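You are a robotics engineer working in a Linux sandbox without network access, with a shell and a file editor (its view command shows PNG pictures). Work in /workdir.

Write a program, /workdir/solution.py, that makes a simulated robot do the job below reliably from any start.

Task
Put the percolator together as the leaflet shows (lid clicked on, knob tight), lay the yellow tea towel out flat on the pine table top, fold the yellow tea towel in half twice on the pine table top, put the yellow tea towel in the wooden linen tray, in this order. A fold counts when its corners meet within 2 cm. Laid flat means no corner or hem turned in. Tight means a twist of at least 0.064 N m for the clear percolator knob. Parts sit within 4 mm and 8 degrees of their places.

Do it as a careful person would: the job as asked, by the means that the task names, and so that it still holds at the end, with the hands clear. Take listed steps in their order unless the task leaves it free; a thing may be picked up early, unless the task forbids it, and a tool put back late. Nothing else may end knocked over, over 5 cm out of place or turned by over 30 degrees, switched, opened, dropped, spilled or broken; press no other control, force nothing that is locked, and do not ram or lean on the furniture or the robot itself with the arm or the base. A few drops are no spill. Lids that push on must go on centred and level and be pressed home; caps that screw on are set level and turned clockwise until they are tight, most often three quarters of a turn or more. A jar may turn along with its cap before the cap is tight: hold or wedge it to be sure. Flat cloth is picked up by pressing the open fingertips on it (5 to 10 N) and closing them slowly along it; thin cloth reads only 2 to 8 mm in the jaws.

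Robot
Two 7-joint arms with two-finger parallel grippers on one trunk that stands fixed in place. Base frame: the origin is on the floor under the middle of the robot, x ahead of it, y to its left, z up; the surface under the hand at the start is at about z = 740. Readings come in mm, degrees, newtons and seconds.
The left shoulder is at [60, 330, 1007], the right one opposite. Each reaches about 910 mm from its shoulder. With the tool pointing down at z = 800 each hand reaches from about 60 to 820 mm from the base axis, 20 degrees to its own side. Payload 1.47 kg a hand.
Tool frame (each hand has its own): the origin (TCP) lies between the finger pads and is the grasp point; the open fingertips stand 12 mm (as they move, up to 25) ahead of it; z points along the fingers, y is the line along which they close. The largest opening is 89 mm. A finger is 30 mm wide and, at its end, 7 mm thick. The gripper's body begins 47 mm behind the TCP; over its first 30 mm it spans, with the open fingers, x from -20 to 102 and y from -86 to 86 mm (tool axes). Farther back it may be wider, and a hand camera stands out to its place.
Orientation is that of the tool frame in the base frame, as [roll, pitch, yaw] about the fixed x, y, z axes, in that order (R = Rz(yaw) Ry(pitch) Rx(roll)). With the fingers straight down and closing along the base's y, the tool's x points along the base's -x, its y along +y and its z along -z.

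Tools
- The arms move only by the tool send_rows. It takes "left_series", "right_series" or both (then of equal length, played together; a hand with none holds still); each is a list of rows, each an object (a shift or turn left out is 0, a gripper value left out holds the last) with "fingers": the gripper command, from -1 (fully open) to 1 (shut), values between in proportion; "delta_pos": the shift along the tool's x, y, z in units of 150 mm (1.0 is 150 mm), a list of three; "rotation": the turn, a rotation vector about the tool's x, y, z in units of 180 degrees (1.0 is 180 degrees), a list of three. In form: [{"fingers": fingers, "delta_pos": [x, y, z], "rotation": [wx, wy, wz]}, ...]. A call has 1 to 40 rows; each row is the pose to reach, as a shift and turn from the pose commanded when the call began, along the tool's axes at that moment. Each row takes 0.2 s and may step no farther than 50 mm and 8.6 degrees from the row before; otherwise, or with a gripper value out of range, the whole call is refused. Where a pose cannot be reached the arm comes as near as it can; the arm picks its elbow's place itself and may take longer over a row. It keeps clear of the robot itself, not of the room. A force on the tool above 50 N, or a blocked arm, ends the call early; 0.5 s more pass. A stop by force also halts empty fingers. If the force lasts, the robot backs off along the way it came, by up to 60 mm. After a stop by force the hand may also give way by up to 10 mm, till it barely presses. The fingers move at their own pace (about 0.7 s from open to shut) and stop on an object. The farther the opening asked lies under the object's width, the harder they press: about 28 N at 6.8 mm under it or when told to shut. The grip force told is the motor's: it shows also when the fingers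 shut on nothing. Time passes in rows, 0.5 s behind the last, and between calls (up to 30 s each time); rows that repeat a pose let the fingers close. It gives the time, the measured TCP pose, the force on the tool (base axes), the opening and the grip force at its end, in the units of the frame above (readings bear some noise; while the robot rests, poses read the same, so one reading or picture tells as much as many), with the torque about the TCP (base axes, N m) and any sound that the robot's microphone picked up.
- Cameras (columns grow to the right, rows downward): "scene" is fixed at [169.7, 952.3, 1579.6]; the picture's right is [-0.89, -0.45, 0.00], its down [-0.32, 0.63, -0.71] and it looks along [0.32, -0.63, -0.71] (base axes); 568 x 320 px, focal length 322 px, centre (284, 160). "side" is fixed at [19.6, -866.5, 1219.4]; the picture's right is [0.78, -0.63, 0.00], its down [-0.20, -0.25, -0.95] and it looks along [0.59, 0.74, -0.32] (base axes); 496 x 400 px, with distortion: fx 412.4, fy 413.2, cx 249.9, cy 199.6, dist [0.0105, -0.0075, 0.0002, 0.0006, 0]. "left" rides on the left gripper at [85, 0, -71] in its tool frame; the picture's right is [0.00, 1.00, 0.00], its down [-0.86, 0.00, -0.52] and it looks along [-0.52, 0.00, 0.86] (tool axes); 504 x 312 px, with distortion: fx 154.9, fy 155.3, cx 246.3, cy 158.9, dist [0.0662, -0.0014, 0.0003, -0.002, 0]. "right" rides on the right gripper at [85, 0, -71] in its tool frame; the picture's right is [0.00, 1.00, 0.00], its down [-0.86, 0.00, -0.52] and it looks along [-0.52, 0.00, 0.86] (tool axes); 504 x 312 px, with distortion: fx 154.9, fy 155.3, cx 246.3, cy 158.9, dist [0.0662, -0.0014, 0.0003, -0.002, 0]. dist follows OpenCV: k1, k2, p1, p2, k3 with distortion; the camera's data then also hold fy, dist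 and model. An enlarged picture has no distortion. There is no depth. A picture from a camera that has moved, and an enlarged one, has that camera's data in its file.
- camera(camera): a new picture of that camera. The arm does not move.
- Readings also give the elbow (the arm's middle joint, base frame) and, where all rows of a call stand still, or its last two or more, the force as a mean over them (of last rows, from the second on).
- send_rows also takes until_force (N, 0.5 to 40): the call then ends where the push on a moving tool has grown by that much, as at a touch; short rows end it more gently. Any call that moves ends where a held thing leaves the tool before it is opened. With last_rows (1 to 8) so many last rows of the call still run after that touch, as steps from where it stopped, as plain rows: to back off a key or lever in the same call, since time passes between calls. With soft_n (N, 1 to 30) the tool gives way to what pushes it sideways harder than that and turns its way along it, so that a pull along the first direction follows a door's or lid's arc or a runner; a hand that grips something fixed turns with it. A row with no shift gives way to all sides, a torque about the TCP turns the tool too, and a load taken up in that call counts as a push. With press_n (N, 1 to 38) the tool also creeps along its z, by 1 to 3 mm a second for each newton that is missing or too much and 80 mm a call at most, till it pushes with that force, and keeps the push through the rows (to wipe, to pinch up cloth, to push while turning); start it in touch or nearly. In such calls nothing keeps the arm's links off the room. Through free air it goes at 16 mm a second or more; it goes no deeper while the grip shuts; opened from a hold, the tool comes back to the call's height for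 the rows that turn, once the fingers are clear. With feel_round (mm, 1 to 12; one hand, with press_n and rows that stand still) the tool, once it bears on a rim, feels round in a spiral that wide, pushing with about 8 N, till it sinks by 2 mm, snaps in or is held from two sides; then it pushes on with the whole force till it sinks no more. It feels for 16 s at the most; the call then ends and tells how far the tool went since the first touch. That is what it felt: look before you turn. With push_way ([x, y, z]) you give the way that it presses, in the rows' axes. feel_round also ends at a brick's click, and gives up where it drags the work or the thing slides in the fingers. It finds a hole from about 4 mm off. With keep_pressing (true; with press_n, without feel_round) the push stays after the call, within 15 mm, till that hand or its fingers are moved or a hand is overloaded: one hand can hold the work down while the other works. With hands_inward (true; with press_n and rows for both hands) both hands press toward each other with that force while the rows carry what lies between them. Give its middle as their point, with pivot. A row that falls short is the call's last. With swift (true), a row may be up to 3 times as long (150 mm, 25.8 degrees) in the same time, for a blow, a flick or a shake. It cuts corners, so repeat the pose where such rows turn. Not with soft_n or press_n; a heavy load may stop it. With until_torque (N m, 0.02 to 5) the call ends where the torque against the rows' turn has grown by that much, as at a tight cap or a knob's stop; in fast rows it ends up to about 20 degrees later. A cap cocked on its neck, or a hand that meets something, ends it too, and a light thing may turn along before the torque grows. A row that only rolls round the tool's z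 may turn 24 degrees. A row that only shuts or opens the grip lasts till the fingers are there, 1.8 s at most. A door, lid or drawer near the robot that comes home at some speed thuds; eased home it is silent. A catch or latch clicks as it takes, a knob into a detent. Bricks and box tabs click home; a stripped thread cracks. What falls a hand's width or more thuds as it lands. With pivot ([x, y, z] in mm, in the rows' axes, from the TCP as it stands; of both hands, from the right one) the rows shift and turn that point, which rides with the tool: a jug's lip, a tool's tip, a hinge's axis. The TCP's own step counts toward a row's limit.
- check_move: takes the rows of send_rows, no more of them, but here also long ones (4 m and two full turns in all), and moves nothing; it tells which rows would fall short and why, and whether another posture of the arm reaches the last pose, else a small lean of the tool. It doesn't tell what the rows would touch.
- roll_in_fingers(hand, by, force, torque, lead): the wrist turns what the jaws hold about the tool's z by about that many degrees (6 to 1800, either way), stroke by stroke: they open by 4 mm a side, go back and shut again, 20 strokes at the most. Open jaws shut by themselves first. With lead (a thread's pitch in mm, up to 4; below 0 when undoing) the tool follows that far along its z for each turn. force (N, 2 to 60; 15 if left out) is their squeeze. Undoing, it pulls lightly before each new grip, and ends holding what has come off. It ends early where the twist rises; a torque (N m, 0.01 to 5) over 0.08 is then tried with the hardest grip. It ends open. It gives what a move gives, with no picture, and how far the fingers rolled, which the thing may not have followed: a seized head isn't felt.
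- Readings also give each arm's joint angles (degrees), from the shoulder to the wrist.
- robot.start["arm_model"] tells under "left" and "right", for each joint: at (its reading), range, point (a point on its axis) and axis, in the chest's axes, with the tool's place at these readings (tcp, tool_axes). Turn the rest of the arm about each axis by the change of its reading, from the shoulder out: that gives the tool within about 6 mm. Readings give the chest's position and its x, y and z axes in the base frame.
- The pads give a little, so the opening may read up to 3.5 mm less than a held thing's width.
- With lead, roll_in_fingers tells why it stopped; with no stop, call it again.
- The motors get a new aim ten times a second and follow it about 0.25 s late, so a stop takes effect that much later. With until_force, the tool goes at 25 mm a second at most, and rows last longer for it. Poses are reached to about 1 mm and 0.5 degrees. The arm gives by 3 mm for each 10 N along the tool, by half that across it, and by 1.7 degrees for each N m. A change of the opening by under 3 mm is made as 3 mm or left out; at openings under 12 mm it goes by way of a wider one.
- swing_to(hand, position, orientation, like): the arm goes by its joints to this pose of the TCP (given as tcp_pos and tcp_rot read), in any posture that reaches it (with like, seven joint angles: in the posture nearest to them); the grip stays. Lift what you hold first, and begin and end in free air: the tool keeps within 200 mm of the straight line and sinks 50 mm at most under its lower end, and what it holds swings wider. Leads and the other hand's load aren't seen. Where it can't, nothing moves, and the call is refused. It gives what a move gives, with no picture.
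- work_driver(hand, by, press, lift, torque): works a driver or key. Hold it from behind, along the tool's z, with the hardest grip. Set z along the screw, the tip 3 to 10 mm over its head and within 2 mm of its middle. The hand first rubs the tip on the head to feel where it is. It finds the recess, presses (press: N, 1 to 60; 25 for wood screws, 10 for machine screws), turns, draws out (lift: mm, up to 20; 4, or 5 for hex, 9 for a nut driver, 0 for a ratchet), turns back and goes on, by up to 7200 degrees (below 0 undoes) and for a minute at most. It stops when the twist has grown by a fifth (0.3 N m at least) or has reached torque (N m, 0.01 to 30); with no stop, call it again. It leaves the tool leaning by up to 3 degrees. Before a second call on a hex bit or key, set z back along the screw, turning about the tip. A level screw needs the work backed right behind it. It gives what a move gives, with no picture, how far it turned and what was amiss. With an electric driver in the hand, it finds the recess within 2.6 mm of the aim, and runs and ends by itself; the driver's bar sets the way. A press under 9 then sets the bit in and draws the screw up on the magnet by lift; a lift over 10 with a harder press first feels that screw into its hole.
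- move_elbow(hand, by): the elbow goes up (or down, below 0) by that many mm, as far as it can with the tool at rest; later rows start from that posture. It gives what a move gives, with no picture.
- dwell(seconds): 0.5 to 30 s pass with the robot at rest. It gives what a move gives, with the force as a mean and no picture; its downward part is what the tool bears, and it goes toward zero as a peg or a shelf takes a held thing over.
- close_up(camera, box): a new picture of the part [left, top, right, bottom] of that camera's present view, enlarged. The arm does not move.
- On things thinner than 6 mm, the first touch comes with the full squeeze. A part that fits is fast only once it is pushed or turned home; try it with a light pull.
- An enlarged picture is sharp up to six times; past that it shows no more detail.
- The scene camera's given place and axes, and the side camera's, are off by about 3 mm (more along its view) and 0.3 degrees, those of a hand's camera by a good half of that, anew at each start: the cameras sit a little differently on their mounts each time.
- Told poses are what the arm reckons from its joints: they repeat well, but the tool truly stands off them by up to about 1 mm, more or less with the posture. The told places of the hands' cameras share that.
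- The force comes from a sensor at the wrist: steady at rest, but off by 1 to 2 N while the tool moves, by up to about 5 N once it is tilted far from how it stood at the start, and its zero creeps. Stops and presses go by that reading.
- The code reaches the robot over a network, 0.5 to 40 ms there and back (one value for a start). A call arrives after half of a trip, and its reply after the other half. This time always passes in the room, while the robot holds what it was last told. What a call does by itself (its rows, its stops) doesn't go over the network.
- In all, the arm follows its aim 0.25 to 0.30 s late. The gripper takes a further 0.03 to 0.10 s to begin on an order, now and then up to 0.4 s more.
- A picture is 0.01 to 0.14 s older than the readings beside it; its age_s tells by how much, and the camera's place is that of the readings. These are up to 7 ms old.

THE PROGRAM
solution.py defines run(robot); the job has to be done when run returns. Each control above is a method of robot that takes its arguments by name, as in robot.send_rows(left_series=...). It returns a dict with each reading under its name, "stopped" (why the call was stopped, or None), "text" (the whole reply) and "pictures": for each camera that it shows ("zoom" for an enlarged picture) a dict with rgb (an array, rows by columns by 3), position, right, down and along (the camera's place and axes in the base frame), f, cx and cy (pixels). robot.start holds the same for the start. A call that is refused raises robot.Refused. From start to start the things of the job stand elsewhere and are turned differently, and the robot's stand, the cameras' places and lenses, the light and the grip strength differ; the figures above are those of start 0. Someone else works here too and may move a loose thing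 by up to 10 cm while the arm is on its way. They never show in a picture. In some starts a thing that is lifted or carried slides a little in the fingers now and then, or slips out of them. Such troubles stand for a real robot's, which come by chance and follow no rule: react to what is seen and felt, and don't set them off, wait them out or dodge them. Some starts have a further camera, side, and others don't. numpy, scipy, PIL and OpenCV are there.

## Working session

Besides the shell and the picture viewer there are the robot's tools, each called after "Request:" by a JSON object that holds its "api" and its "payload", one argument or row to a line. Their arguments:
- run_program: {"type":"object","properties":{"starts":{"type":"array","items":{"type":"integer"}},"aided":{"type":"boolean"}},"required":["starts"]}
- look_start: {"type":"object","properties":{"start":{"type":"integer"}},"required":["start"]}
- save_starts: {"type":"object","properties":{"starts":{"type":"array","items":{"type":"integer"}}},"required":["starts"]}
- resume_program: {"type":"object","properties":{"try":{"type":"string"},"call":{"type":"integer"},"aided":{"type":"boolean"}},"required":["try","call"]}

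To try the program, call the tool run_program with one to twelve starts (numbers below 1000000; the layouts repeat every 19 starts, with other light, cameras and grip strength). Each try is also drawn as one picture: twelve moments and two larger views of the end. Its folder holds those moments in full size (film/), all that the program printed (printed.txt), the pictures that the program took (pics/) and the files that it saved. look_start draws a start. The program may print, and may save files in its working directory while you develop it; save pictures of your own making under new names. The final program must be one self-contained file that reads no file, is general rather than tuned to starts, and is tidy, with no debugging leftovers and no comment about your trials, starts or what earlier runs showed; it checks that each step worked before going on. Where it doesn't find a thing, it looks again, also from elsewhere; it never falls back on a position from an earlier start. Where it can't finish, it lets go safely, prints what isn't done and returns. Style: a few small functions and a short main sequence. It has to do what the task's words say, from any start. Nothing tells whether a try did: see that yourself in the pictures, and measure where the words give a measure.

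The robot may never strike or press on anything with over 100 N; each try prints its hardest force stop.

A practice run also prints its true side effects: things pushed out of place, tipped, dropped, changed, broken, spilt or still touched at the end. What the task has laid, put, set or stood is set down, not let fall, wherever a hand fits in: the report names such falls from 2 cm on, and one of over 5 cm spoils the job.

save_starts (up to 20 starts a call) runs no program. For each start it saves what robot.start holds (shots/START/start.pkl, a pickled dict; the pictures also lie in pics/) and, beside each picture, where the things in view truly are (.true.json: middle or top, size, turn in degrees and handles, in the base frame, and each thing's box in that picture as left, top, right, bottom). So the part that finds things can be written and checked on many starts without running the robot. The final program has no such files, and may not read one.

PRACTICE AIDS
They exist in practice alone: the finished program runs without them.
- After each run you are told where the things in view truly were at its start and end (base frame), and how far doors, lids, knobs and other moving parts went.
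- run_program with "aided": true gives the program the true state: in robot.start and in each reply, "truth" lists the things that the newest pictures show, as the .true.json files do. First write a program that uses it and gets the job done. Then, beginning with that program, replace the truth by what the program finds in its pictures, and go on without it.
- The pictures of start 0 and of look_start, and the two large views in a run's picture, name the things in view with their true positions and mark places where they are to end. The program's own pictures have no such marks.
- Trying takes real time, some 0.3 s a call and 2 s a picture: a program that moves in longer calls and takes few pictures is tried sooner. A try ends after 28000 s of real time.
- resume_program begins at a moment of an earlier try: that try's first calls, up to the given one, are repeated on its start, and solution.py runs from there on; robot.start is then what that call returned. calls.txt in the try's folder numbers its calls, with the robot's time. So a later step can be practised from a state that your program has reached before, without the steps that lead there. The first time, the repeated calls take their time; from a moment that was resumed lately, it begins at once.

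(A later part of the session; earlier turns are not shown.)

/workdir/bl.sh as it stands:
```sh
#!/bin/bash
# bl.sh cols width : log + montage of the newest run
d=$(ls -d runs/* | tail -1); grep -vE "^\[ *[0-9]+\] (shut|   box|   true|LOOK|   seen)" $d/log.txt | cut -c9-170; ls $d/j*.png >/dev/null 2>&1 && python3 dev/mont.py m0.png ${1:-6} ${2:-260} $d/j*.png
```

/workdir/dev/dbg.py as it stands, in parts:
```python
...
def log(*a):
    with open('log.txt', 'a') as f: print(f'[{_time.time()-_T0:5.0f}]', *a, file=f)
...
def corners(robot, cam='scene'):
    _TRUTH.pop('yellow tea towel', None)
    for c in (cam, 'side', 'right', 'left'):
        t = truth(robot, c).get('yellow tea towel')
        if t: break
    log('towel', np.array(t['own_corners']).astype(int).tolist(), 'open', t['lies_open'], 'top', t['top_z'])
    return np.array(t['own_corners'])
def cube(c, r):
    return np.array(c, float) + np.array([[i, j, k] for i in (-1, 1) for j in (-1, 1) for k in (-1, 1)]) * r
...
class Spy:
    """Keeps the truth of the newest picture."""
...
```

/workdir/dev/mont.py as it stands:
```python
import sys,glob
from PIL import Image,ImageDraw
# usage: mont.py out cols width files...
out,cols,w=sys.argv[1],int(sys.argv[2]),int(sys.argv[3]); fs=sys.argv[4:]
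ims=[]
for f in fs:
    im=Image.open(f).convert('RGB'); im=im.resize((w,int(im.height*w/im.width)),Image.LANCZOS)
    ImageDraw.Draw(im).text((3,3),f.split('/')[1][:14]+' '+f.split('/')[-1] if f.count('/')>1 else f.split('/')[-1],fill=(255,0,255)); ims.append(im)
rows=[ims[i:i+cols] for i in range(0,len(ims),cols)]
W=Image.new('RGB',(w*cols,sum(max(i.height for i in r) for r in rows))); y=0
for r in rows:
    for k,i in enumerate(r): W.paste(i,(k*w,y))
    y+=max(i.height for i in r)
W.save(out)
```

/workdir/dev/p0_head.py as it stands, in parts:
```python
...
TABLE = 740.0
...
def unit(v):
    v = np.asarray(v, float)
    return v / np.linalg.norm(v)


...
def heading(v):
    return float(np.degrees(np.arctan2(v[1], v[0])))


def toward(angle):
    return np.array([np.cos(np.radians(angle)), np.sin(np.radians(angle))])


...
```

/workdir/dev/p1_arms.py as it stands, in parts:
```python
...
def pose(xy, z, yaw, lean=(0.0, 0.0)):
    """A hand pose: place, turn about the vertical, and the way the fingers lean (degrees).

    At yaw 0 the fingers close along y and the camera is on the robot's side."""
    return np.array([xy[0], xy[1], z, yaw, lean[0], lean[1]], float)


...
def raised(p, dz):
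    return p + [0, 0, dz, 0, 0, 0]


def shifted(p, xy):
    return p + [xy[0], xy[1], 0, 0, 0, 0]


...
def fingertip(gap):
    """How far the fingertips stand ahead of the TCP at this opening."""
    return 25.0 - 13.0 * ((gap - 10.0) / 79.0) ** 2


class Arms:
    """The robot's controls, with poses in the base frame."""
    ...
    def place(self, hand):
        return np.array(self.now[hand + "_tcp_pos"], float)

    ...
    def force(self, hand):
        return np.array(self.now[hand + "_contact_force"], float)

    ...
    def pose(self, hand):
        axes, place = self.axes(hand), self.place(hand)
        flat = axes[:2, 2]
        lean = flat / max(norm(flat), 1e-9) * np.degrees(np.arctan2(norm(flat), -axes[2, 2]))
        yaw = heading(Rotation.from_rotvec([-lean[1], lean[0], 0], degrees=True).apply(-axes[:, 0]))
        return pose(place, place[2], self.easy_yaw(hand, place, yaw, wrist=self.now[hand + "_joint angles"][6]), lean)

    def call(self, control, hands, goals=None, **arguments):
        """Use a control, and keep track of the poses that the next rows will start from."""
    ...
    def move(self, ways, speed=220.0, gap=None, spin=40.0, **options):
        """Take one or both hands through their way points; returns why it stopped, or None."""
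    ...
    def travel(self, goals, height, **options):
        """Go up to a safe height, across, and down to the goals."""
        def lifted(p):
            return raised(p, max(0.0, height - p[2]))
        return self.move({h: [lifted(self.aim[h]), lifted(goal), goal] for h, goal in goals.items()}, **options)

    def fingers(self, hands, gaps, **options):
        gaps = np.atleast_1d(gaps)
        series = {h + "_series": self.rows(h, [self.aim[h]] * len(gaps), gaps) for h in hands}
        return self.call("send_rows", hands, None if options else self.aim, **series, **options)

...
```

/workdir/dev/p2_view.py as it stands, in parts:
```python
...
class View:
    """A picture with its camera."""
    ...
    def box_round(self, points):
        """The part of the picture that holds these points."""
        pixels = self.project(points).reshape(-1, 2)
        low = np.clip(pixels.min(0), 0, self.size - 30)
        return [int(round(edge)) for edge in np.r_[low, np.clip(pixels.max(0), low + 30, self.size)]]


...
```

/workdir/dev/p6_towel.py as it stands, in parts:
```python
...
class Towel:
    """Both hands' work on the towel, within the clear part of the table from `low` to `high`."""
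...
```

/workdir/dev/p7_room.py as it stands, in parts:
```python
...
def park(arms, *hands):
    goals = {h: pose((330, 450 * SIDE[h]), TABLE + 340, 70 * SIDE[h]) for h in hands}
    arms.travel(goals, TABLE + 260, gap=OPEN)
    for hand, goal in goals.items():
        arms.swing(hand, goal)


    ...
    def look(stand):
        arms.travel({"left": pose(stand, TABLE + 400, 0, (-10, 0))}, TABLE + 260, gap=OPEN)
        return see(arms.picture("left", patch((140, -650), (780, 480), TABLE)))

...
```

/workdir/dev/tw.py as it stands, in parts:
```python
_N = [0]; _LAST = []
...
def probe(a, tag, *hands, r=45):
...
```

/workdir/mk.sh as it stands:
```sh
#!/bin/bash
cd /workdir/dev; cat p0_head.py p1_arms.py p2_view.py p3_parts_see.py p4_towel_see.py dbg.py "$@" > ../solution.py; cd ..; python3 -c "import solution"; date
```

View /workdir/m0.png

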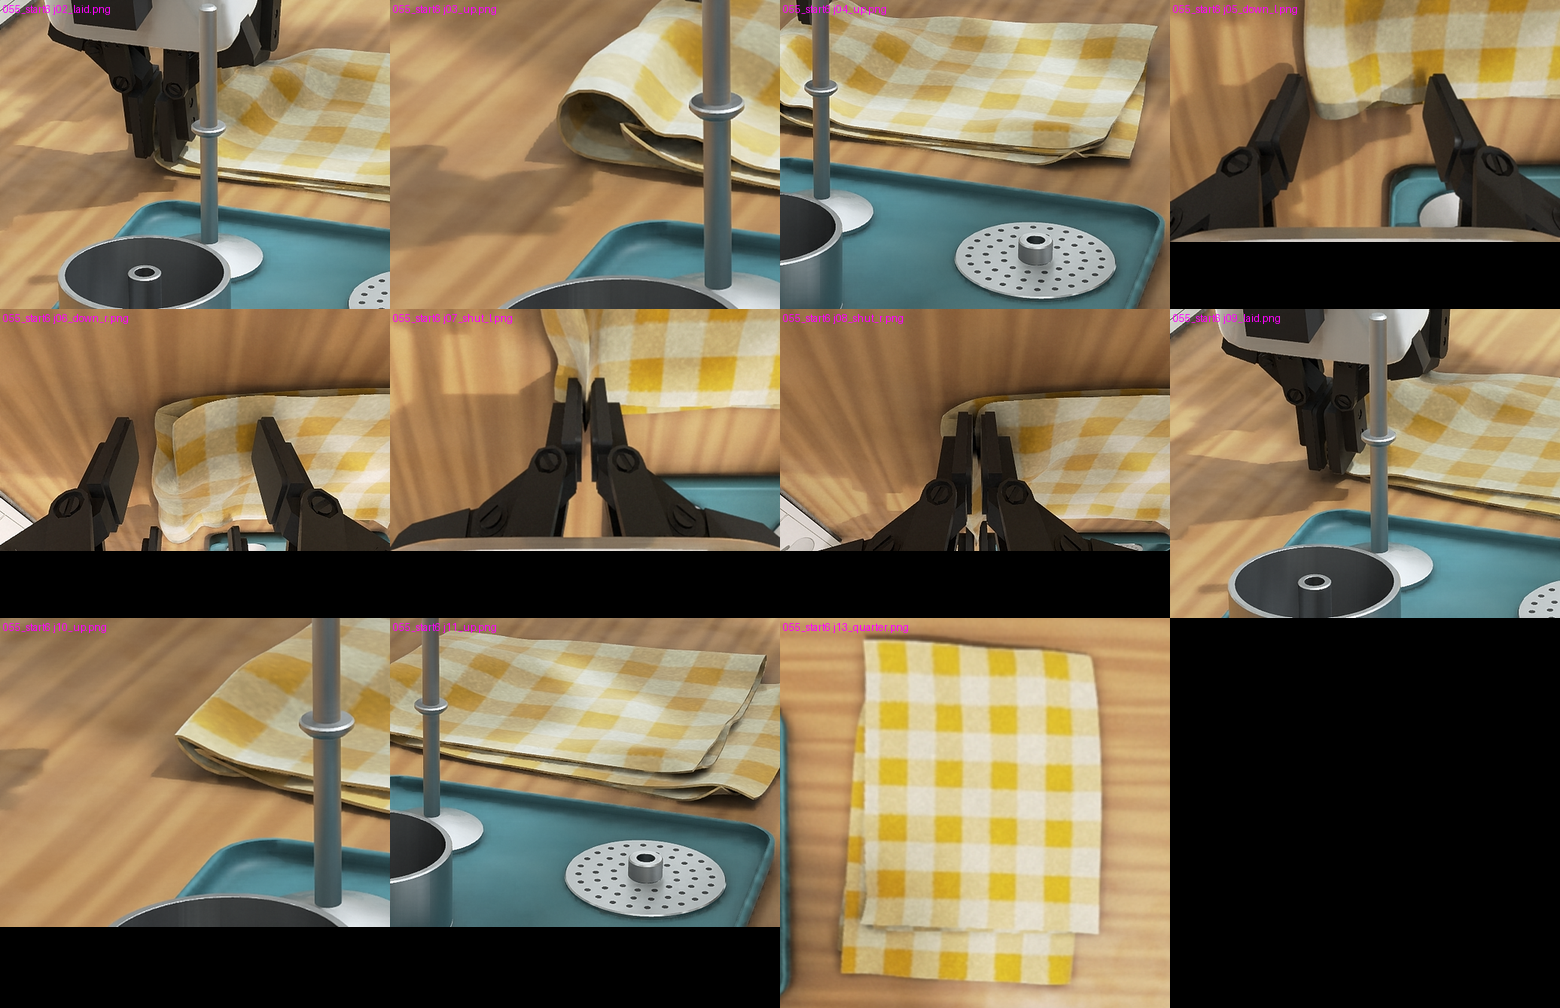

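```bash
cd /workdir; for r in 030 031 032 033 034 036 038; do d=$(ls -d runs/${r}_* | head -1); echo == $d; grep -E "true|shut" $d/log.txt | cut -c9-135 | tail -7; done; cat dev/e17.py | head -60
```

```text
== runs/030_start12
   true [[282, -207, 807], [302, -218, 776], [301, -202, 773], [309, -214, 784]] open 0.24 top 807.0
   true [[281, -99, 1033], [302, -132, 995], [302, -111, 996], [307, -122, 1008]] open 0.09 top 1033.0
   true [[281, -99, 1033], [302, -132, 995], [302, -111, 996], [307, -122, 1008]] open 0.09 top 1033.0
   true [[335, -544, 941], [320, -540, 753], [330, -525, 908], [343, -519, 922]] open 0.15 top 943.0
   true [[476, -544, 799], [334, -541, 747], [472, -523, 764], [483, -518, 778]] open 0.23 top 800.0
   true [[507, -546, 750], [334, -541, 747], [493, -512, 747], [510, -524, 761]] open 0.26 top 790.0
   true [[507, -546, 750], [334, -541, 747], [493, -512, 747], [510, -524, 761]] open 0.26 top 790.0
== runs/031_start12
   true [[297, -543, 1021], [302, -532, 979], [298, -535, 1003], [298, -529, 1002]] open 0.08 top 1041.0
   true [[297, -543, 1021], [302, -532, 979], [298, -535, 1003], [298, -529, 1002]] open 0.08 top 1041.0
   true [[296, -542, 943], [301, -532, 902], [297, -534, 925], [297, -528, 924]] open 0.08 top 963.0
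   true [[337, -543, 903], [342, -532, 861], [338, -535, 885], [338, -528, 883]] open 0.12 top 923.0
   true [[423, -542, 786], [430, -536, 747], [423, -534, 768], [423, -528, 766]] open 0.2 top 806.0
   true [[470, -539, 750], [467, -541, 747], [457, -533, 749], [463, -528, 748]] open 0.23 top 783.0
   true [[470, -539, 750], [467, -541, 747], [457, -533, 749], [463, -528, 748]] open 0.23 top 783.0
== runs/032_start12
   true [[283, -130, 1006], [275, -109, 1004], [288, -107, 1003], [297, -118, 993]] open 0.08 top 1036.0
   true [[283, -130, 1006], [275, -109, 1004], [288, -107, 1003], [297, -118, 993]] open 0.08 top 1036.0
   true [[312, -393, 893], [330, -388, 894], [334, -399, 894], [323, -406, 882]] open 0.1 top 924.0
   true [[396, -394, 779], [412, -389, 782], [417, -399, 781], [406, -406, 769]] open 0.18 top 815.0
   true [[393, -390, 766], [406, -383, 771], [409, -394, 774], [395, -404, 765]] open 0.18 top 823.0
   true [[533, -376, 774], [485, -383, 768], [504, -396, 757], [526, -399, 763]] open 0.27 top 789.0
   true [[533, -376, 774], [485, -383, 768], [504, -396, 757], [526, -399, 763]] open 0.27 top 789.0
== runs/033_start12
shut t 293.5 r [ 335.6 -180.3  767.6 -180.2   -0.2    4.6] F [-0.3 -2.4  8.1] gap 15.3 20.5 q [-99   6 123 162  -4  19  28] 
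   true [[286, -182, 820], [280, -202, 773], [290, -190, 778], [299, -195, 765]] open 0.25 top 820.0
   true [[277, -542, 1017], [233, -323, 742], [252, -325, 741], [309, -512, 971]] open 0.25 top 1022.0
== runs/034_start12
shut t 293.4 r [ 336.5 -159.2  768.1 -180.1    0.2    3.5] F [ 0.2 -2.1  7.9] gap 8.0 14.1 q [-99   3 129 160   1  20  29] 
   true [[300, -190, 791], [283, -158, 768], [294, -168, 779], [300, -172, 767]] open 0.22 top 815.0
   true [[329, -519, 1007], [302, -539, 976], [309, -528, 988], [313, -518, 979]] open 0.06 top 1027.0
   true [[472, -528, 798], [425, -532, 752], [451, -531, 782], [462, -521, 772]] open 0.2 top 808.0
   true [[543, -538, 747], [454, -531, 748], [497, -529, 747], [488, -524, 747]] open 0.25 top 788.0
   true [[543, -538, 747], [454, -531, 748], [497, -529, 747], [488, -524, 747]] open 0.25 top 788.0
== runs/036_start12
   true [[272, -226, 758], [271, -237, 743], [286, -235, 748], [294, -237, 760]] open 0.21 top 811.0
   true [[268, -202, 833], [274, -158, 807], [284, -176, 809], [295, -198, 815]] open 0.07 top 1008.0
   true [[609, -552, 838], [570, -545, 811], [580, -536, 813], [602, -523, 817]] open 0.07 top 1013.0
   true [[551, -559, 788], [548, -551, 753], [561, -539, 763], [573, -526, 779]] open 0.18 top 903.0
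   true [[489, -558, 754], [510, -554, 748], [509, -536, 755], [507, -526, 764]] open 0.21 top 809.0
   true [[489, -558, 754], [510, -554, 748], [509, -536, 755], [508, -526, 764]] open 0.26 top 783.0
   true [[489, -558, 754], [510, -554, 748], [509, -536, 755], [508, -526, 764]] open 0.26 top 783.0
== runs/038_start12
   true [[261, 29, 917], [258, -162, 743], [258, -164, 747], [265, 31, 914]] open 0.28 top 932.0
   true [[262, -138, 757], [258, -167, 743], [258, -169, 745], [265, -136, 757]] open 0.26 top 775.0
   true [[266, -168, 756], [260, -170, 743], [261, -173, 744], [268, -177, 758]] open 0.26 top 760.0
shut t 326.3 r [ 346.   -41.8  768.1 -180.6    0.1   -2.7] F [0.5 1.6 7.2] gap 14.0 17.7 q [-56 -52 102 135  64  57   2] 
   true [[265, -178, 757], [258, -180, 743], [259, -183, 744], [267, -188, 758]] open 0.21 top 779.0
   true [[615, -528, 817], [583, -521, 789], [593, -525, 792], [610, -518, 797]] open 0.07 top 1003.0
   true [[511, -550, 764], [531, -543, 761], [530, -542, 762], [530, -537, 767]] open 0.25 top 774.0
G = 86.0; IN = -5.0; TILT = 3.5
def scoop(tw, h, edge, u, yaw, gap, tilt):
    arms = tw.arms
    p = pose(edge + (gap / 2 + IN - 23 * np.sin(np.radians(tilt))) * u, TABLE + fingertip(gap) + 3, yaw, tilt * u)
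    arms.travel({h: raised(p, 35)}, TABLE + 200, gap=gap)
    arms.move({h: raised(p, -4)}, speed=25, until_force=7); say(arms, 'touch', h)
    arms.fingers([h], [gap] * 4, press_n=8); say(arms, 'press', h); log(arms.now[h + '_ft_torque'])
    gaps = np.r_[np.arange(gap, 12, -5), 8, 8, 8]
    rows = arms.rows(h, [arms.aim[h] + np.r_[(gap - g) / 2 * u, 0, 0, 0, 0] for g in gaps], np.r_[gap, gaps[:-4], 0, 0, 0])
    arms.call('send_rows', [h], **{h + '_series': rows}, press_n=8); say(arms, 'shut', h)
    arms.move({h: raised(arms.aim[h], 25)}, speed=60); say(arms, 'up', h)
def run(robot):
    a = Arms(Spy(robot)); tw = Towel(a, (215, -353), (640, 197))
    tw.park('left'); m = np.array([338.0, -235.0]); u = np.array([0, 1.0])
    spot = pose(m + (G / 2 + IN) * u, TABLE + 6, -180)
    scoop(tw, 'right', m, u, -180, G, TILT); side(a, np.r_[m, 780], 'held', 130)
    def go(*st, v=80):
        r = a.move({'right': list(st)}, speed=v); log(r) if r else 0
    y0 = spot[3]
    go(pose(m + 110 * u, TABLE + 25 + 130, y0), pose(m + 130 * u, TABLE + 25 + 250, y0)); side(a, np.r_[m + 130 * u, 900], 'top', 150); say(a, 'top', 'right')
    if true_corners(a)[:, 2].min() < 900: return
    y1 = y0 - 90; T = np.array([395.0, -469.0 + 20]); d = np.array([1.0, 0]); R = 217 - IN - G
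    def at(s, z): return pose(T + s * d, TABLE + 6 + 25 + z, y1)
    go(at(-100, 250)); a.wait(1)
    go(at(-105, R + 35), at(-60, R - 5)); side(a, np.r_[T, 850], 'touch', 150)
    go(at(R - 140, 50), at(R - 112, 18)); side(a, np.r_[T, 780], 'placed', 150); say(a, 'placed', 'right')
    a.fingers(['right'], 30); towel_truth(a, 'side'); go(at(110, 17), v=60); say(a, 'ironed', 'right')
    go(raised(a.aim['right'], 120)); side(a, np.r_[T, 780], 'end', 150)
    go(pose(T + [20, 0], TABLE + 260, 0)); near_look(tw, 'right', T, 'end', 160)
```

```bash
cd /workdir/dev && cat > e31.py <<'EOF'
BITE = 38.0
def side1(a, xy, tag, r):
    v = View(a.robot.camera(camera='side')['pictures']['side'], 0)
    _N[0] += 1; cv2.imwrite(f'j{_N[0]:02d}_{tag}.png', a.robot.close_up(camera='side', box=v.box_round(cube(xy, r)))['pictures']['zoom']['rgb'][..., ::-1])
def flap(self, h, point, inward, yaw, gap, tilt, path):
    a = self.arms; way = toward(inward); t = np.radians(tilt)
    def at(run, height, gap=gap):
        """The outer pad's lower edge this far in from the point and this high."""
        f = fingertip(gap)
        return pose(point + (run + gap / 2 * np.cos(t) - f * np.sin(t)) * way, TABLE + height + f * np.cos(t) + gap / 2 * np.sin(t), yaw, tilt * way)
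    a.travel({h: at(-8, 40)}, TABLE + 200, gap=gap); a.move({h: at(-8, 8)}, speed=100)
    a.move({h: at(-8, -3)}, speed=10, until_force=3); z0 = a.place(h)[2] - at(-8, 0)[2] + 0.8; log('z0', z0, a.force(h)); 
    for run, height in path:
        a.move({h: at(run, z0 + height)}, speed=20); probe(a, f'{run}_{height}', h, r=34)
    rows = a.rows(h, [at(run, z0 + height, g) for g in (gap - 10, gap - 20, gap - 30, 14, 4, 4, 4)], [gap - 10, gap - 20, gap - 30, 14, 0, 0, 0])
    a.call('send_rows', [h], **{h + '_series': rows}); probe(a, 'shut', h, r=34)
    a.move({h: shifted(raised(a.aim[h], 25), 20 * way)}, speed=40); probe(a, 'lift', h, r=45)
    a.move({h: shifted(raised(a.aim[h], -25), -20 * way)}, speed=40); a.fingers([h], 30); a.move({h: shifted(a.aim[h], -25 * way)}, speed=40); a.move({h: raised(a.aim[h], 60)}); probe(a, 'up', h, r=45)
def run(robot):
    a = Arms(Spy(robot)); a.camera_shift['left'] = np.array([-2., -0.8, 1.8]); tw = Towel(a, (214, -458), (632, 132))
    S = tw.look(); nl, nr, fr, fl = S.corners; log(S.corners.ravel())
    flap(tw, 'left', nl + 18 * unit(fl - nl), heading(nr - nl), heading(nr - nl) + 90, 55.0, 8, [(3, 0), (6, 8), (12, 15), (18, 18), (24, 5)])
    flap(tw, 'left', nr + 18 * unit(fr - nr) + 0, heading(nl - nr), heading(nr - nl) + 90, 55.0, 8, []) if 0 else 0
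    park(a, 'left')
    flap(tw, 'right', nr + 18 * unit(fr - nr), heading(nl - nr), heading(nr - nl) + 90, 55.0, 2 + 6, [(5, 0), (12, 9), (20, 16), (28, 18), (32, 5)])
EOF
cd .. && ./mk.sh p6_towel.py p7_room.py tw.py e31.py
```

```text
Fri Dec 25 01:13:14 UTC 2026
```

Request:
{"api": "resume_program", "payload": {
  "try": "049_start6",
  "call": 178,
  "aided": true
}}

```text
start 6: the program ran to its end; ended at 368 s after 84 calls; force stops 0; side effects: linen box was pushed out of place; picture: runs/056_start6/film.png
truly, at the start (base frame, mm): percolator pot middle [581.0, 331.0, 802.0], turned 137.0 degrees; pump stem middle [401.0, 176.0, 808.0], turned -89.0 degrees; grounds basket middle [397.0, 269.0, 764.0], turned -89.0 degrees; spreader plate middle [291.0, 190.0, 750.0], turned -89.0 degrees; percolator lid middle [294.0, 315.0, 756.0], turned -89.0 degrees; clear percolator knob middle [400.0, 358.0, 758.0], turned -89.0 degrees; yellow tea towel middle [452.0, -98.0, 767.0], its own corners [[369.0, -162.0, 741.0], [423.0, -44.0, 741.0], [389.0, -29.0, 741.0], [539.0, -188.0, 741.0]], 20% lying open; pine table top top [620.0, -52.0, 740.0], turned 90.0 degrees; linen box top [396.0, -347.0, 746.0], turned -86.0 degrees; draining tray middle [343.0, 265.0, 746.0], turned -89.0 degrees; percolator leaflet middle [687.0, -55.0, 873.0], turned -92.0 degrees; wooden linen tray middle [396.0, -347.0, 762.0], turned -86.0 degrees
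truly, at the end (base frame, mm): percolator pot middle [581.0, 331.0, 802.0], turned 137.0 degrees; pump stem middle [401.0, 176.0, 808.0], turned -89.0 degrees; grounds basket middle [397.0, 269.0, 764.0], turned -89.0 degrees; spreader plate middle [291.0, 190.0, 750.0], turned -89.0 degrees; percolator lid middle [294.0, 315.0, 756.0], turned -89.0 degrees; clear percolator knob middle [400.0, 358.0, 758.0], turned -89.0 degrees; yellow tea towel middle [379.0, -105.0, 743.0], its own corners [[281.0, -308.0, 741.0], [312.0, 89.0, 750.0], [313.0, 104.0, 743.0], [304.0, -317.0, 750.0]], 50% lying open; pine table top top [620.0, -52.0, 740.0], turned 90.0 degrees; linen box top [392.0, -571.0, 746.0], turned -90.0 degrees; wooden linen tray middle [392.0, -571.0, 762.0], turned -90.0 degrees; draining tray middle [343.0, 265.0, 746.0], turned -89.0 degrees; swivel spout middle [650.0, 505.0, 792.0], turned -90.0 degrees; nylon bearing ring middle [555.0, 605.0, 744.0], turned -90.0 degrees; ginger tin middle [385.0, -785.0, 778.0], turned -95.0 degrees
```

```bash
cd /workdir && ./bl.sh 4 390
```

```text
[ 304.5   83.4  304.6 -363.3  475.9 -356.1  472.7   77.9]
z0 2.693062025187305 [ 0.  -0.5  1.8]
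P 3_0     310,-360,747  310,68,743    310,79,741    312,-356,745  | l 322,55,767 g54.9 F0 T0.00,0.04
P 6_8     310,-360,747  311,68,747    310,76,749    312,-356,745  | l 322,52,774 g54.9 F0 T-0.05,0.08
P 12_15   310,-360,747  311,66,753    310,70,756    312,-356,745  | l 322,46,782 g54.9 F0 T-0.02,0.04
P 18_18   310,-360,747  312,56,759    310,64,759    312,-356,745  | l 322,39,785 g54.9 F0 T-0.01,0.03
P 24_5    310,-360,747  320,53,758    318,52,754    312,-356,745  | l 322,34,772 g54.9 F1 T-0.01,0.09
P shut    285,-324,741  317,59,761    314,58,751    309,-335,750  | l 322,60,772 g2.3 F1 T0.00,0.08
P lift    285,-324,741  317,38,786    314,37,776    309,-335,750  | l 322,40,797 g2.3 F-0 T0.00,0.09
P up      282,-311,741  312,89,750    313,104,743   305,-322,750  | l 322,85,832 g30.4 F0 T-0.02,0.09
z0 2.693062025187305 [0.4 0.7 1.1]
P 5_0     282,-311,741  312,89,750    313,104,743   305,-322,750  | r 322,-333,767 g54.9 F0 T-0.03,0.00
P 12_9    282,-311,741  312,89,750    313,104,743   305,-322,750  | r 322,-326,776 g54.9 F-0 T-0.06,0.03
P 20_16   282,-311,741  312,89,750    313,104,743   305,-322,750  | r 322,-318,782 g54.9 F-0 T-0.02,0.02
P 28_18   282,-311,741  312,89,750    313,104,743   305,-322,750  | r 323,-310,785 g54.9 F0 T-0.04,0.07
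P 32_5    282,-311,741  312,89,750    313,104,743   305,-322,750  | r 322,-306,772 g54.9 F-0 T-0.05,0.01
P shut    282,-311,741  312,89,750    313,104,743   305,-322,750  | r 322,-332,772 g0.0 F-0 T-0.07,0.04
P lift    282,-311,741  312,89,750    313,104,743   305,-322,750  | r 322,-311,797 g0.0 F-0 T-0.03,0.04
P up      281,-308,741  312,89,750    313,104,743   304,-317,750  | r 322,-357,832 g30.0 F-0 T-0.06,0.03
```

View /workdir/m0.png

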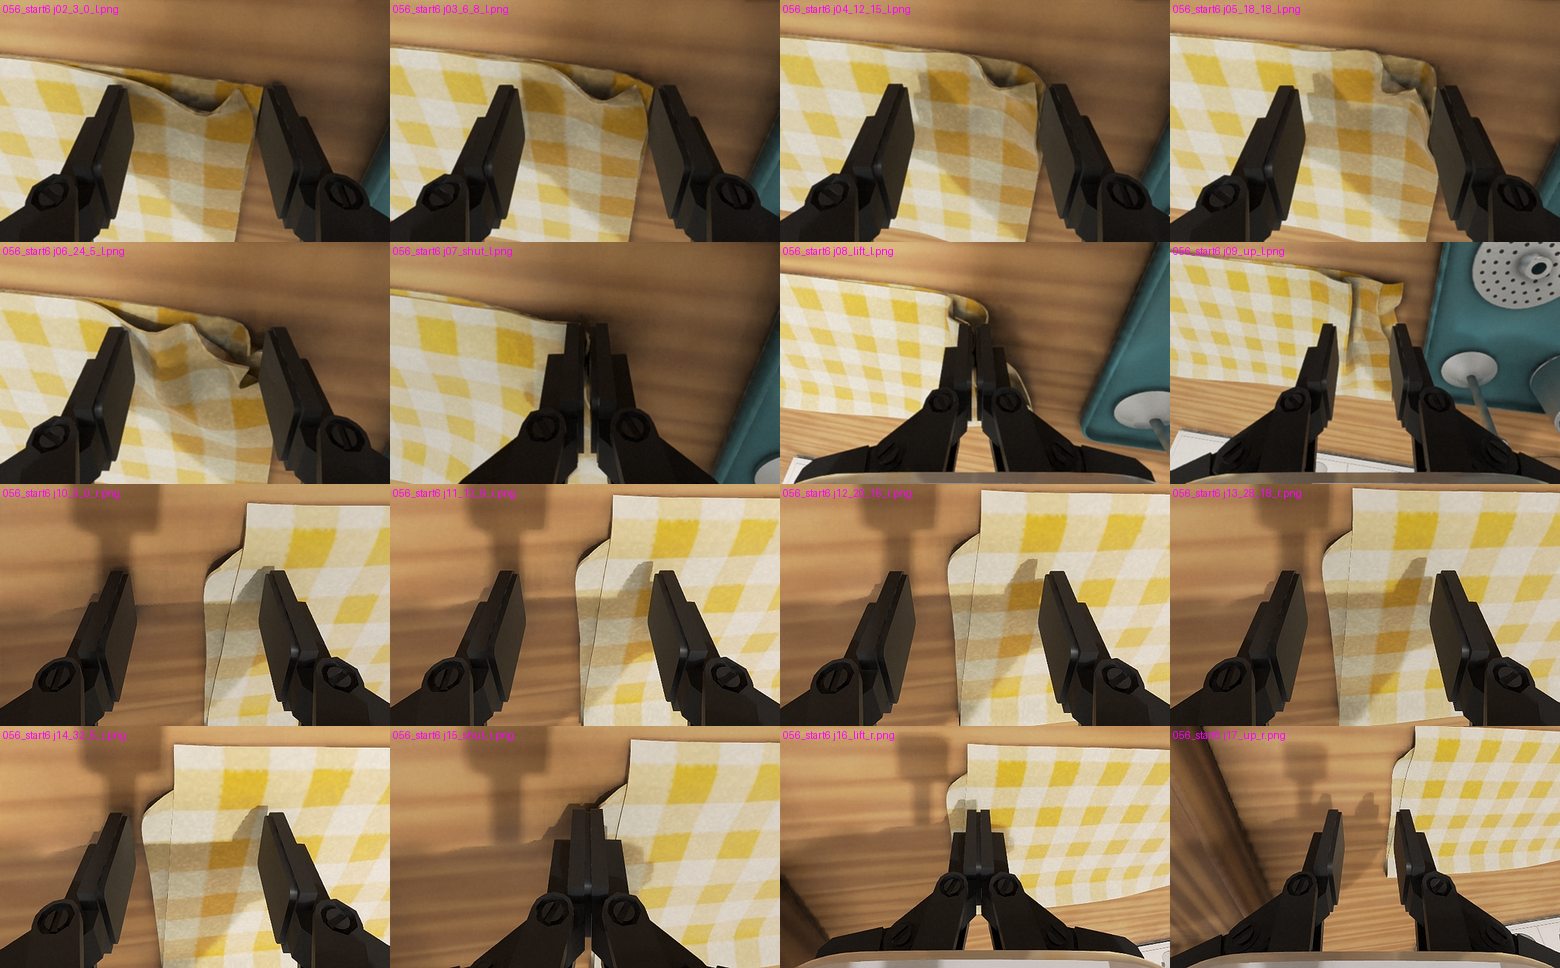

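```bash
cd /workdir/dev && cat > e32.py <<'EOF'
BITE = 38.0
def flap(self, h, point, inward, yaw, gap, path, close):
    a = self.arms; way = toward(inward)
    def at(run, height, tilt, gap=gap):
        """The outer pad's lower edge this far in from the point and this high."""
        f, t = fingertip(gap), np.radians(tilt)
        return pose(point + (run + gap / 2 * np.cos(t) - f * np.sin(t)) * way, TABLE + height + f * np.cos(t) + gap / 2 * np.sin(t), yaw, tilt * way)
    t0 = path[0][2]
    a.travel({h: at(-8, 40, t0)}, TABLE + 90, gap=gap); a.move({h: at(-8, 8, t0)}, speed=100)
    a.move({h: at(-8, -3, t0)}, speed=10, until_force=3); z0 = a.place(h)[2] - at(-8, 0, t0)[2] + 0.5 - 7 * np.sin(np.radians(t0)); log('z0', z0, a.force(h))
    for i, (run, height, tilt) in enumerate(path):
        a.move({h: at(run, z0 + max(height, 7 * np.sin(np.radians(tilt))), tilt)}, speed=20, spin=25); probe(a, f'{run}_{height}', *[h][:i >= len(path) - 2], r=30)
    if close:
        gaps = [gap - 8, gap - 16, gap - 24, 13, 3, 3, 3]
        a.call('send_rows', [h], **{h + '_series': a.rows(h, [at(run, z0 + height, tilt, g) for g in gaps], gaps[:4] + [0, 0, 0])}); probe(a, 'shut', h, r=30)
        a.move({h: shifted(raised(a.aim[h], 40), 15 * way)}, speed=40); probe(a, 'lift', h, r=40)
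        a.move({h: shifted(raised(a.aim[h], -38), -15 * way)}, speed=40); a.fingers([h], 18)
    a.move({h: shifted(raised(a.aim[h], 4), -30 * way)}, speed=40); a.move({h: raised(a.aim[h], 40)}); probe(a, 'up')
def ends(a):
    a.robot.camera(camera='side'); c = np.array([t for t in a.robot.seen if t['name'] == 'yellow tea towel'][0]['own_corners'])
    return c[[1, 2]][np.argmax(c[[1, 2], 1]), :2], c[[0, 3]][np.argmin(c[[0, 3], 1]), :2]
def run(robot):
    a = Arms(Spy(robot)); a.camera_shift['left'] = np.array([-2., -0.8, 1.8]); tw = Towel(a, (214, -458), (632, 132))
    park(a, 'left')
    A = [(3, 0, 8), (7, 11, 18), (11, 16, 30), (20, 7, 30)]; B = [(3, 0, 20), (7, 11, 25), (11, 17, 30), (20, 7, 30)]; C = [(3, 0, 8), (8, 12, 10), (12, 19, 12), (19, 19, 15), (22, 7, 15)]
    for path, close in ((C, 0), (B, 0), (A, 1)):
        flap(tw, 'right', ends(a)[1] + [18, -1], 90, 0, 42.0, path, close)
    flap(tw, 'right', ends(a)[1] + [148, -1], 90, 0, 42.0, A, 1)
    park(a, 'right')
    flap(tw, 'left', ends(a)[0] + [18, 1], -90, 0, 42.0, A, 1)
EOF
cd .. && ./mk.sh p6_towel.py p7_room.py tw.py e32.py
```

```text
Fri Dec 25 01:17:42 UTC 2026
```

Request:
{"api": "resume_program", "payload": {
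  "try": "049_start6",
  "call": 178,
  "aided": true
}}

```text
start 6: the program ran to its end; ended at 415 s after 132 calls; force stops 0; side effects: linen box was pushed out of place; picture: runs/057_start6/film.png
truly, at the start (base frame, mm): percolator pot middle [581.0, 331.0, 802.0], turned 137.0 degrees; pump stem middle [401.0, 176.0, 808.0], turned -89.0 degrees; grounds basket middle [397.0, 269.0, 764.0], turned -89.0 degrees; spreader plate middle [291.0, 190.0, 750.0], turned -89.0 degrees; percolator lid middle [294.0, 315.0, 756.0], turned -89.0 degrees; clear percolator knob middle [400.0, 358.0, 758.0], turned -89.0 degrees; yellow tea towel middle [452.0, -98.0, 767.0], its own corners [[369.0, -162.0, 741.0], [423.0, -44.0, 741.0], [389.0, -29.0, 741.0], [539.0, -188.0, 741.0]], 20% lying open; pine table top top [620.0, -52.0, 740.0], turned 90.0 degrees; linen box top [396.0, -347.0, 746.0], turned -86.0 degrees; draining tray middle [343.0, 265.0, 746.0], turned -89.0 degrees; percolator leaflet middle [687.0, -55.0, 873.0], turned -92.0 degrees; wooden linen tray middle [396.0, -347.0, 762.0], turned -86.0 degrees
truly, at the end (base frame, mm): percolator pot middle [581.0, 331.0, 802.0], turned 137.0 degrees; pump stem middle [401.0, 176.0, 808.0], turned -89.0 degrees; grounds basket middle [397.0, 269.0, 764.0], turned -89.0 degrees; spreader plate middle [291.0, 190.0, 750.0], turned -89.0 degrees; percolator lid middle [294.0, 315.0, 756.0], turned -89.0 degrees; clear percolator knob middle [400.0, 358.0, 758.0], turned -89.0 degrees; yellow tea towel middle [384.0, -133.0, 742.0], its own corners [[302.0, -349.0, 749.0], [314.0, 83.0, 743.0], [310.0, 85.0, 741.0], [307.0, -350.0, 748.0]], 51% lying open; pine table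 top top [620.0, -52.0, 740.0], turned 90.0 degrees; linen box top [392.0, -571.0, 746.0], turned -90.0 degrees; draining tray middle [343.0, 265.0, 746.0], turned -89.0 degrees; wooden linen tray middle [392.0, -571.0, 762.0], turned -90.0 degrees; percolator leaflet middle [726.0, -52.0, 873.0], turned -90.0 degrees
```

```bash
cd /workdir && ./bl.sh 4 390
```

```text
z0 1.0586848356216287 [0.3 0.4 0. ]
P 3_0     309,-358,747  310,68,743    310,80,741    312,-356,745  |
P 8_12    309,-353,757  310,68,743    310,80,741    315,-353,750  |
P 12_19   311,-349,764  310,68,743    310,80,741    315,-353,750  |
P 19_19   311,-341,764  310,68,743    310,80,741    315,-353,750  | r 328,-327,787 g42.4 F0 T-0.06,0.03
P 22_7    309,-332,759  310,68,743    310,80,741    315,-353,749  | r 327,-324,775 g42.4 F0 T-0.08,0.01
P up      310,-358,752  310,68,743    310,80,741    314,-354,749  |
z0 0.935476847285206 [0.3 0.4 1.3]
P 3_0     310,-357,754  310,68,743    310,80,741    315,-352,749  |
P 7_11    310,-351,761  310,68,743    310,80,741    313,-348,754  |
P 11_17   311,-349,763  310,68,743    310,80,741    315,-353,751  | r 328,-340,788 g42.4 F0 T-0.02,0.02
P 20_7    309,-332,759  310,68,743    310,80,741    314,-354,750  | r 328,-332,778 g42.4 F0 T-0.08,0.03
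P up      310,-358,752  310,68,743    310,80,741    314,-355,749  |
z0 1.3586848356215833 [0.2 0.  0.9]
P 3_0     310,-356,752  310,68,743    310,80,741    314,-354,749  |
P 7_11    310,-351,760  310,68,743    310,80,741    313,-349,755  |
P 11_16   310,-346,764  310,68,743    310,80,741    313,-346,757  | r 328,-340,787 g42.4 F-0 T-0.05,0.02
P 20_7    316,-328,773  310,68,743    310,80,741    325,-333,761  | r 327,-332,778 g42.4 F0 T-0.06,0.03
P shut    311,-348,767  310,68,743    310,80,741    324,-343,758  | r 327,-350,770 g2.3 F-0 T-0.04,0.01
P lift    311,-332,807  311,68,743    310,80,741    324,-328,798  | r 328,-335,810 g2.3 F-0 T0.01,0.02
P up      303,-355,754  311,68,743    310,80,741    307,-352,750  |
z0 1.3586848356215833 [0.3 0.5 0. ]
P 3_0     303,-355,753  311,68,743    310,80,741    307,-353,749  |
P 7_11    303,-355,753  311,68,743    310,80,741    307,-353,749  |
P 11_16   303,-355,753  311,68,743    310,80,741    307,-353,749  | r 451,-338,787 g42.4 F-0 T-0.04,0.03
P 20_7    304,-356,751  311,68,743    310,80,741    308,-354,748  | r 450,-328,779 g42.4 F-0 T-0.03,0.02
P shut    306,-357,751  311,68,743    310,80,741    309,-354,748  | r 451,-346,772 g2.0 F5 T0.11,0.00
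P lift    310,-355,762  311,68,743    310,80,741    314,-351,753  | r 450,-332,810 g2.0 F-0 T-0.03,0.01
P up      309,-358,752  311,68,743    310,80,741    312,-355,749  |
z0 1.1586848356216515 [0.3 0.3 1.3]
P 3_0     309,-358,752  310,68,743    310,77,741    312,-355,749  |
P 7_11    309,-358,752  312,67,749    311,73,752    312,-355,749  |
P 11_16   309,-358,752  313,67,752    311,79,741    312,-355,749  | l 327,63,787 g42.0 F0 T0.00,0.05
P 20_7    309,-358,752  315,64,756    311,79,741    312,-355,749  | l 327,54,778 g42.0 F0 T0.01,0.08
P shut    302,-350,749  316,70,766    315,85,741    308,-351,748  | l 328,72,770 g2.0 F1 T-0.04,0.11
P lift    302,-350,749  316,55,806    311,85,741    308,-351,748  | l 328,57,810 g2.0 F0 T-0.01,0.05
P up      302,-349,749  314,83,743    310,85,741    307,-350,748  |
```

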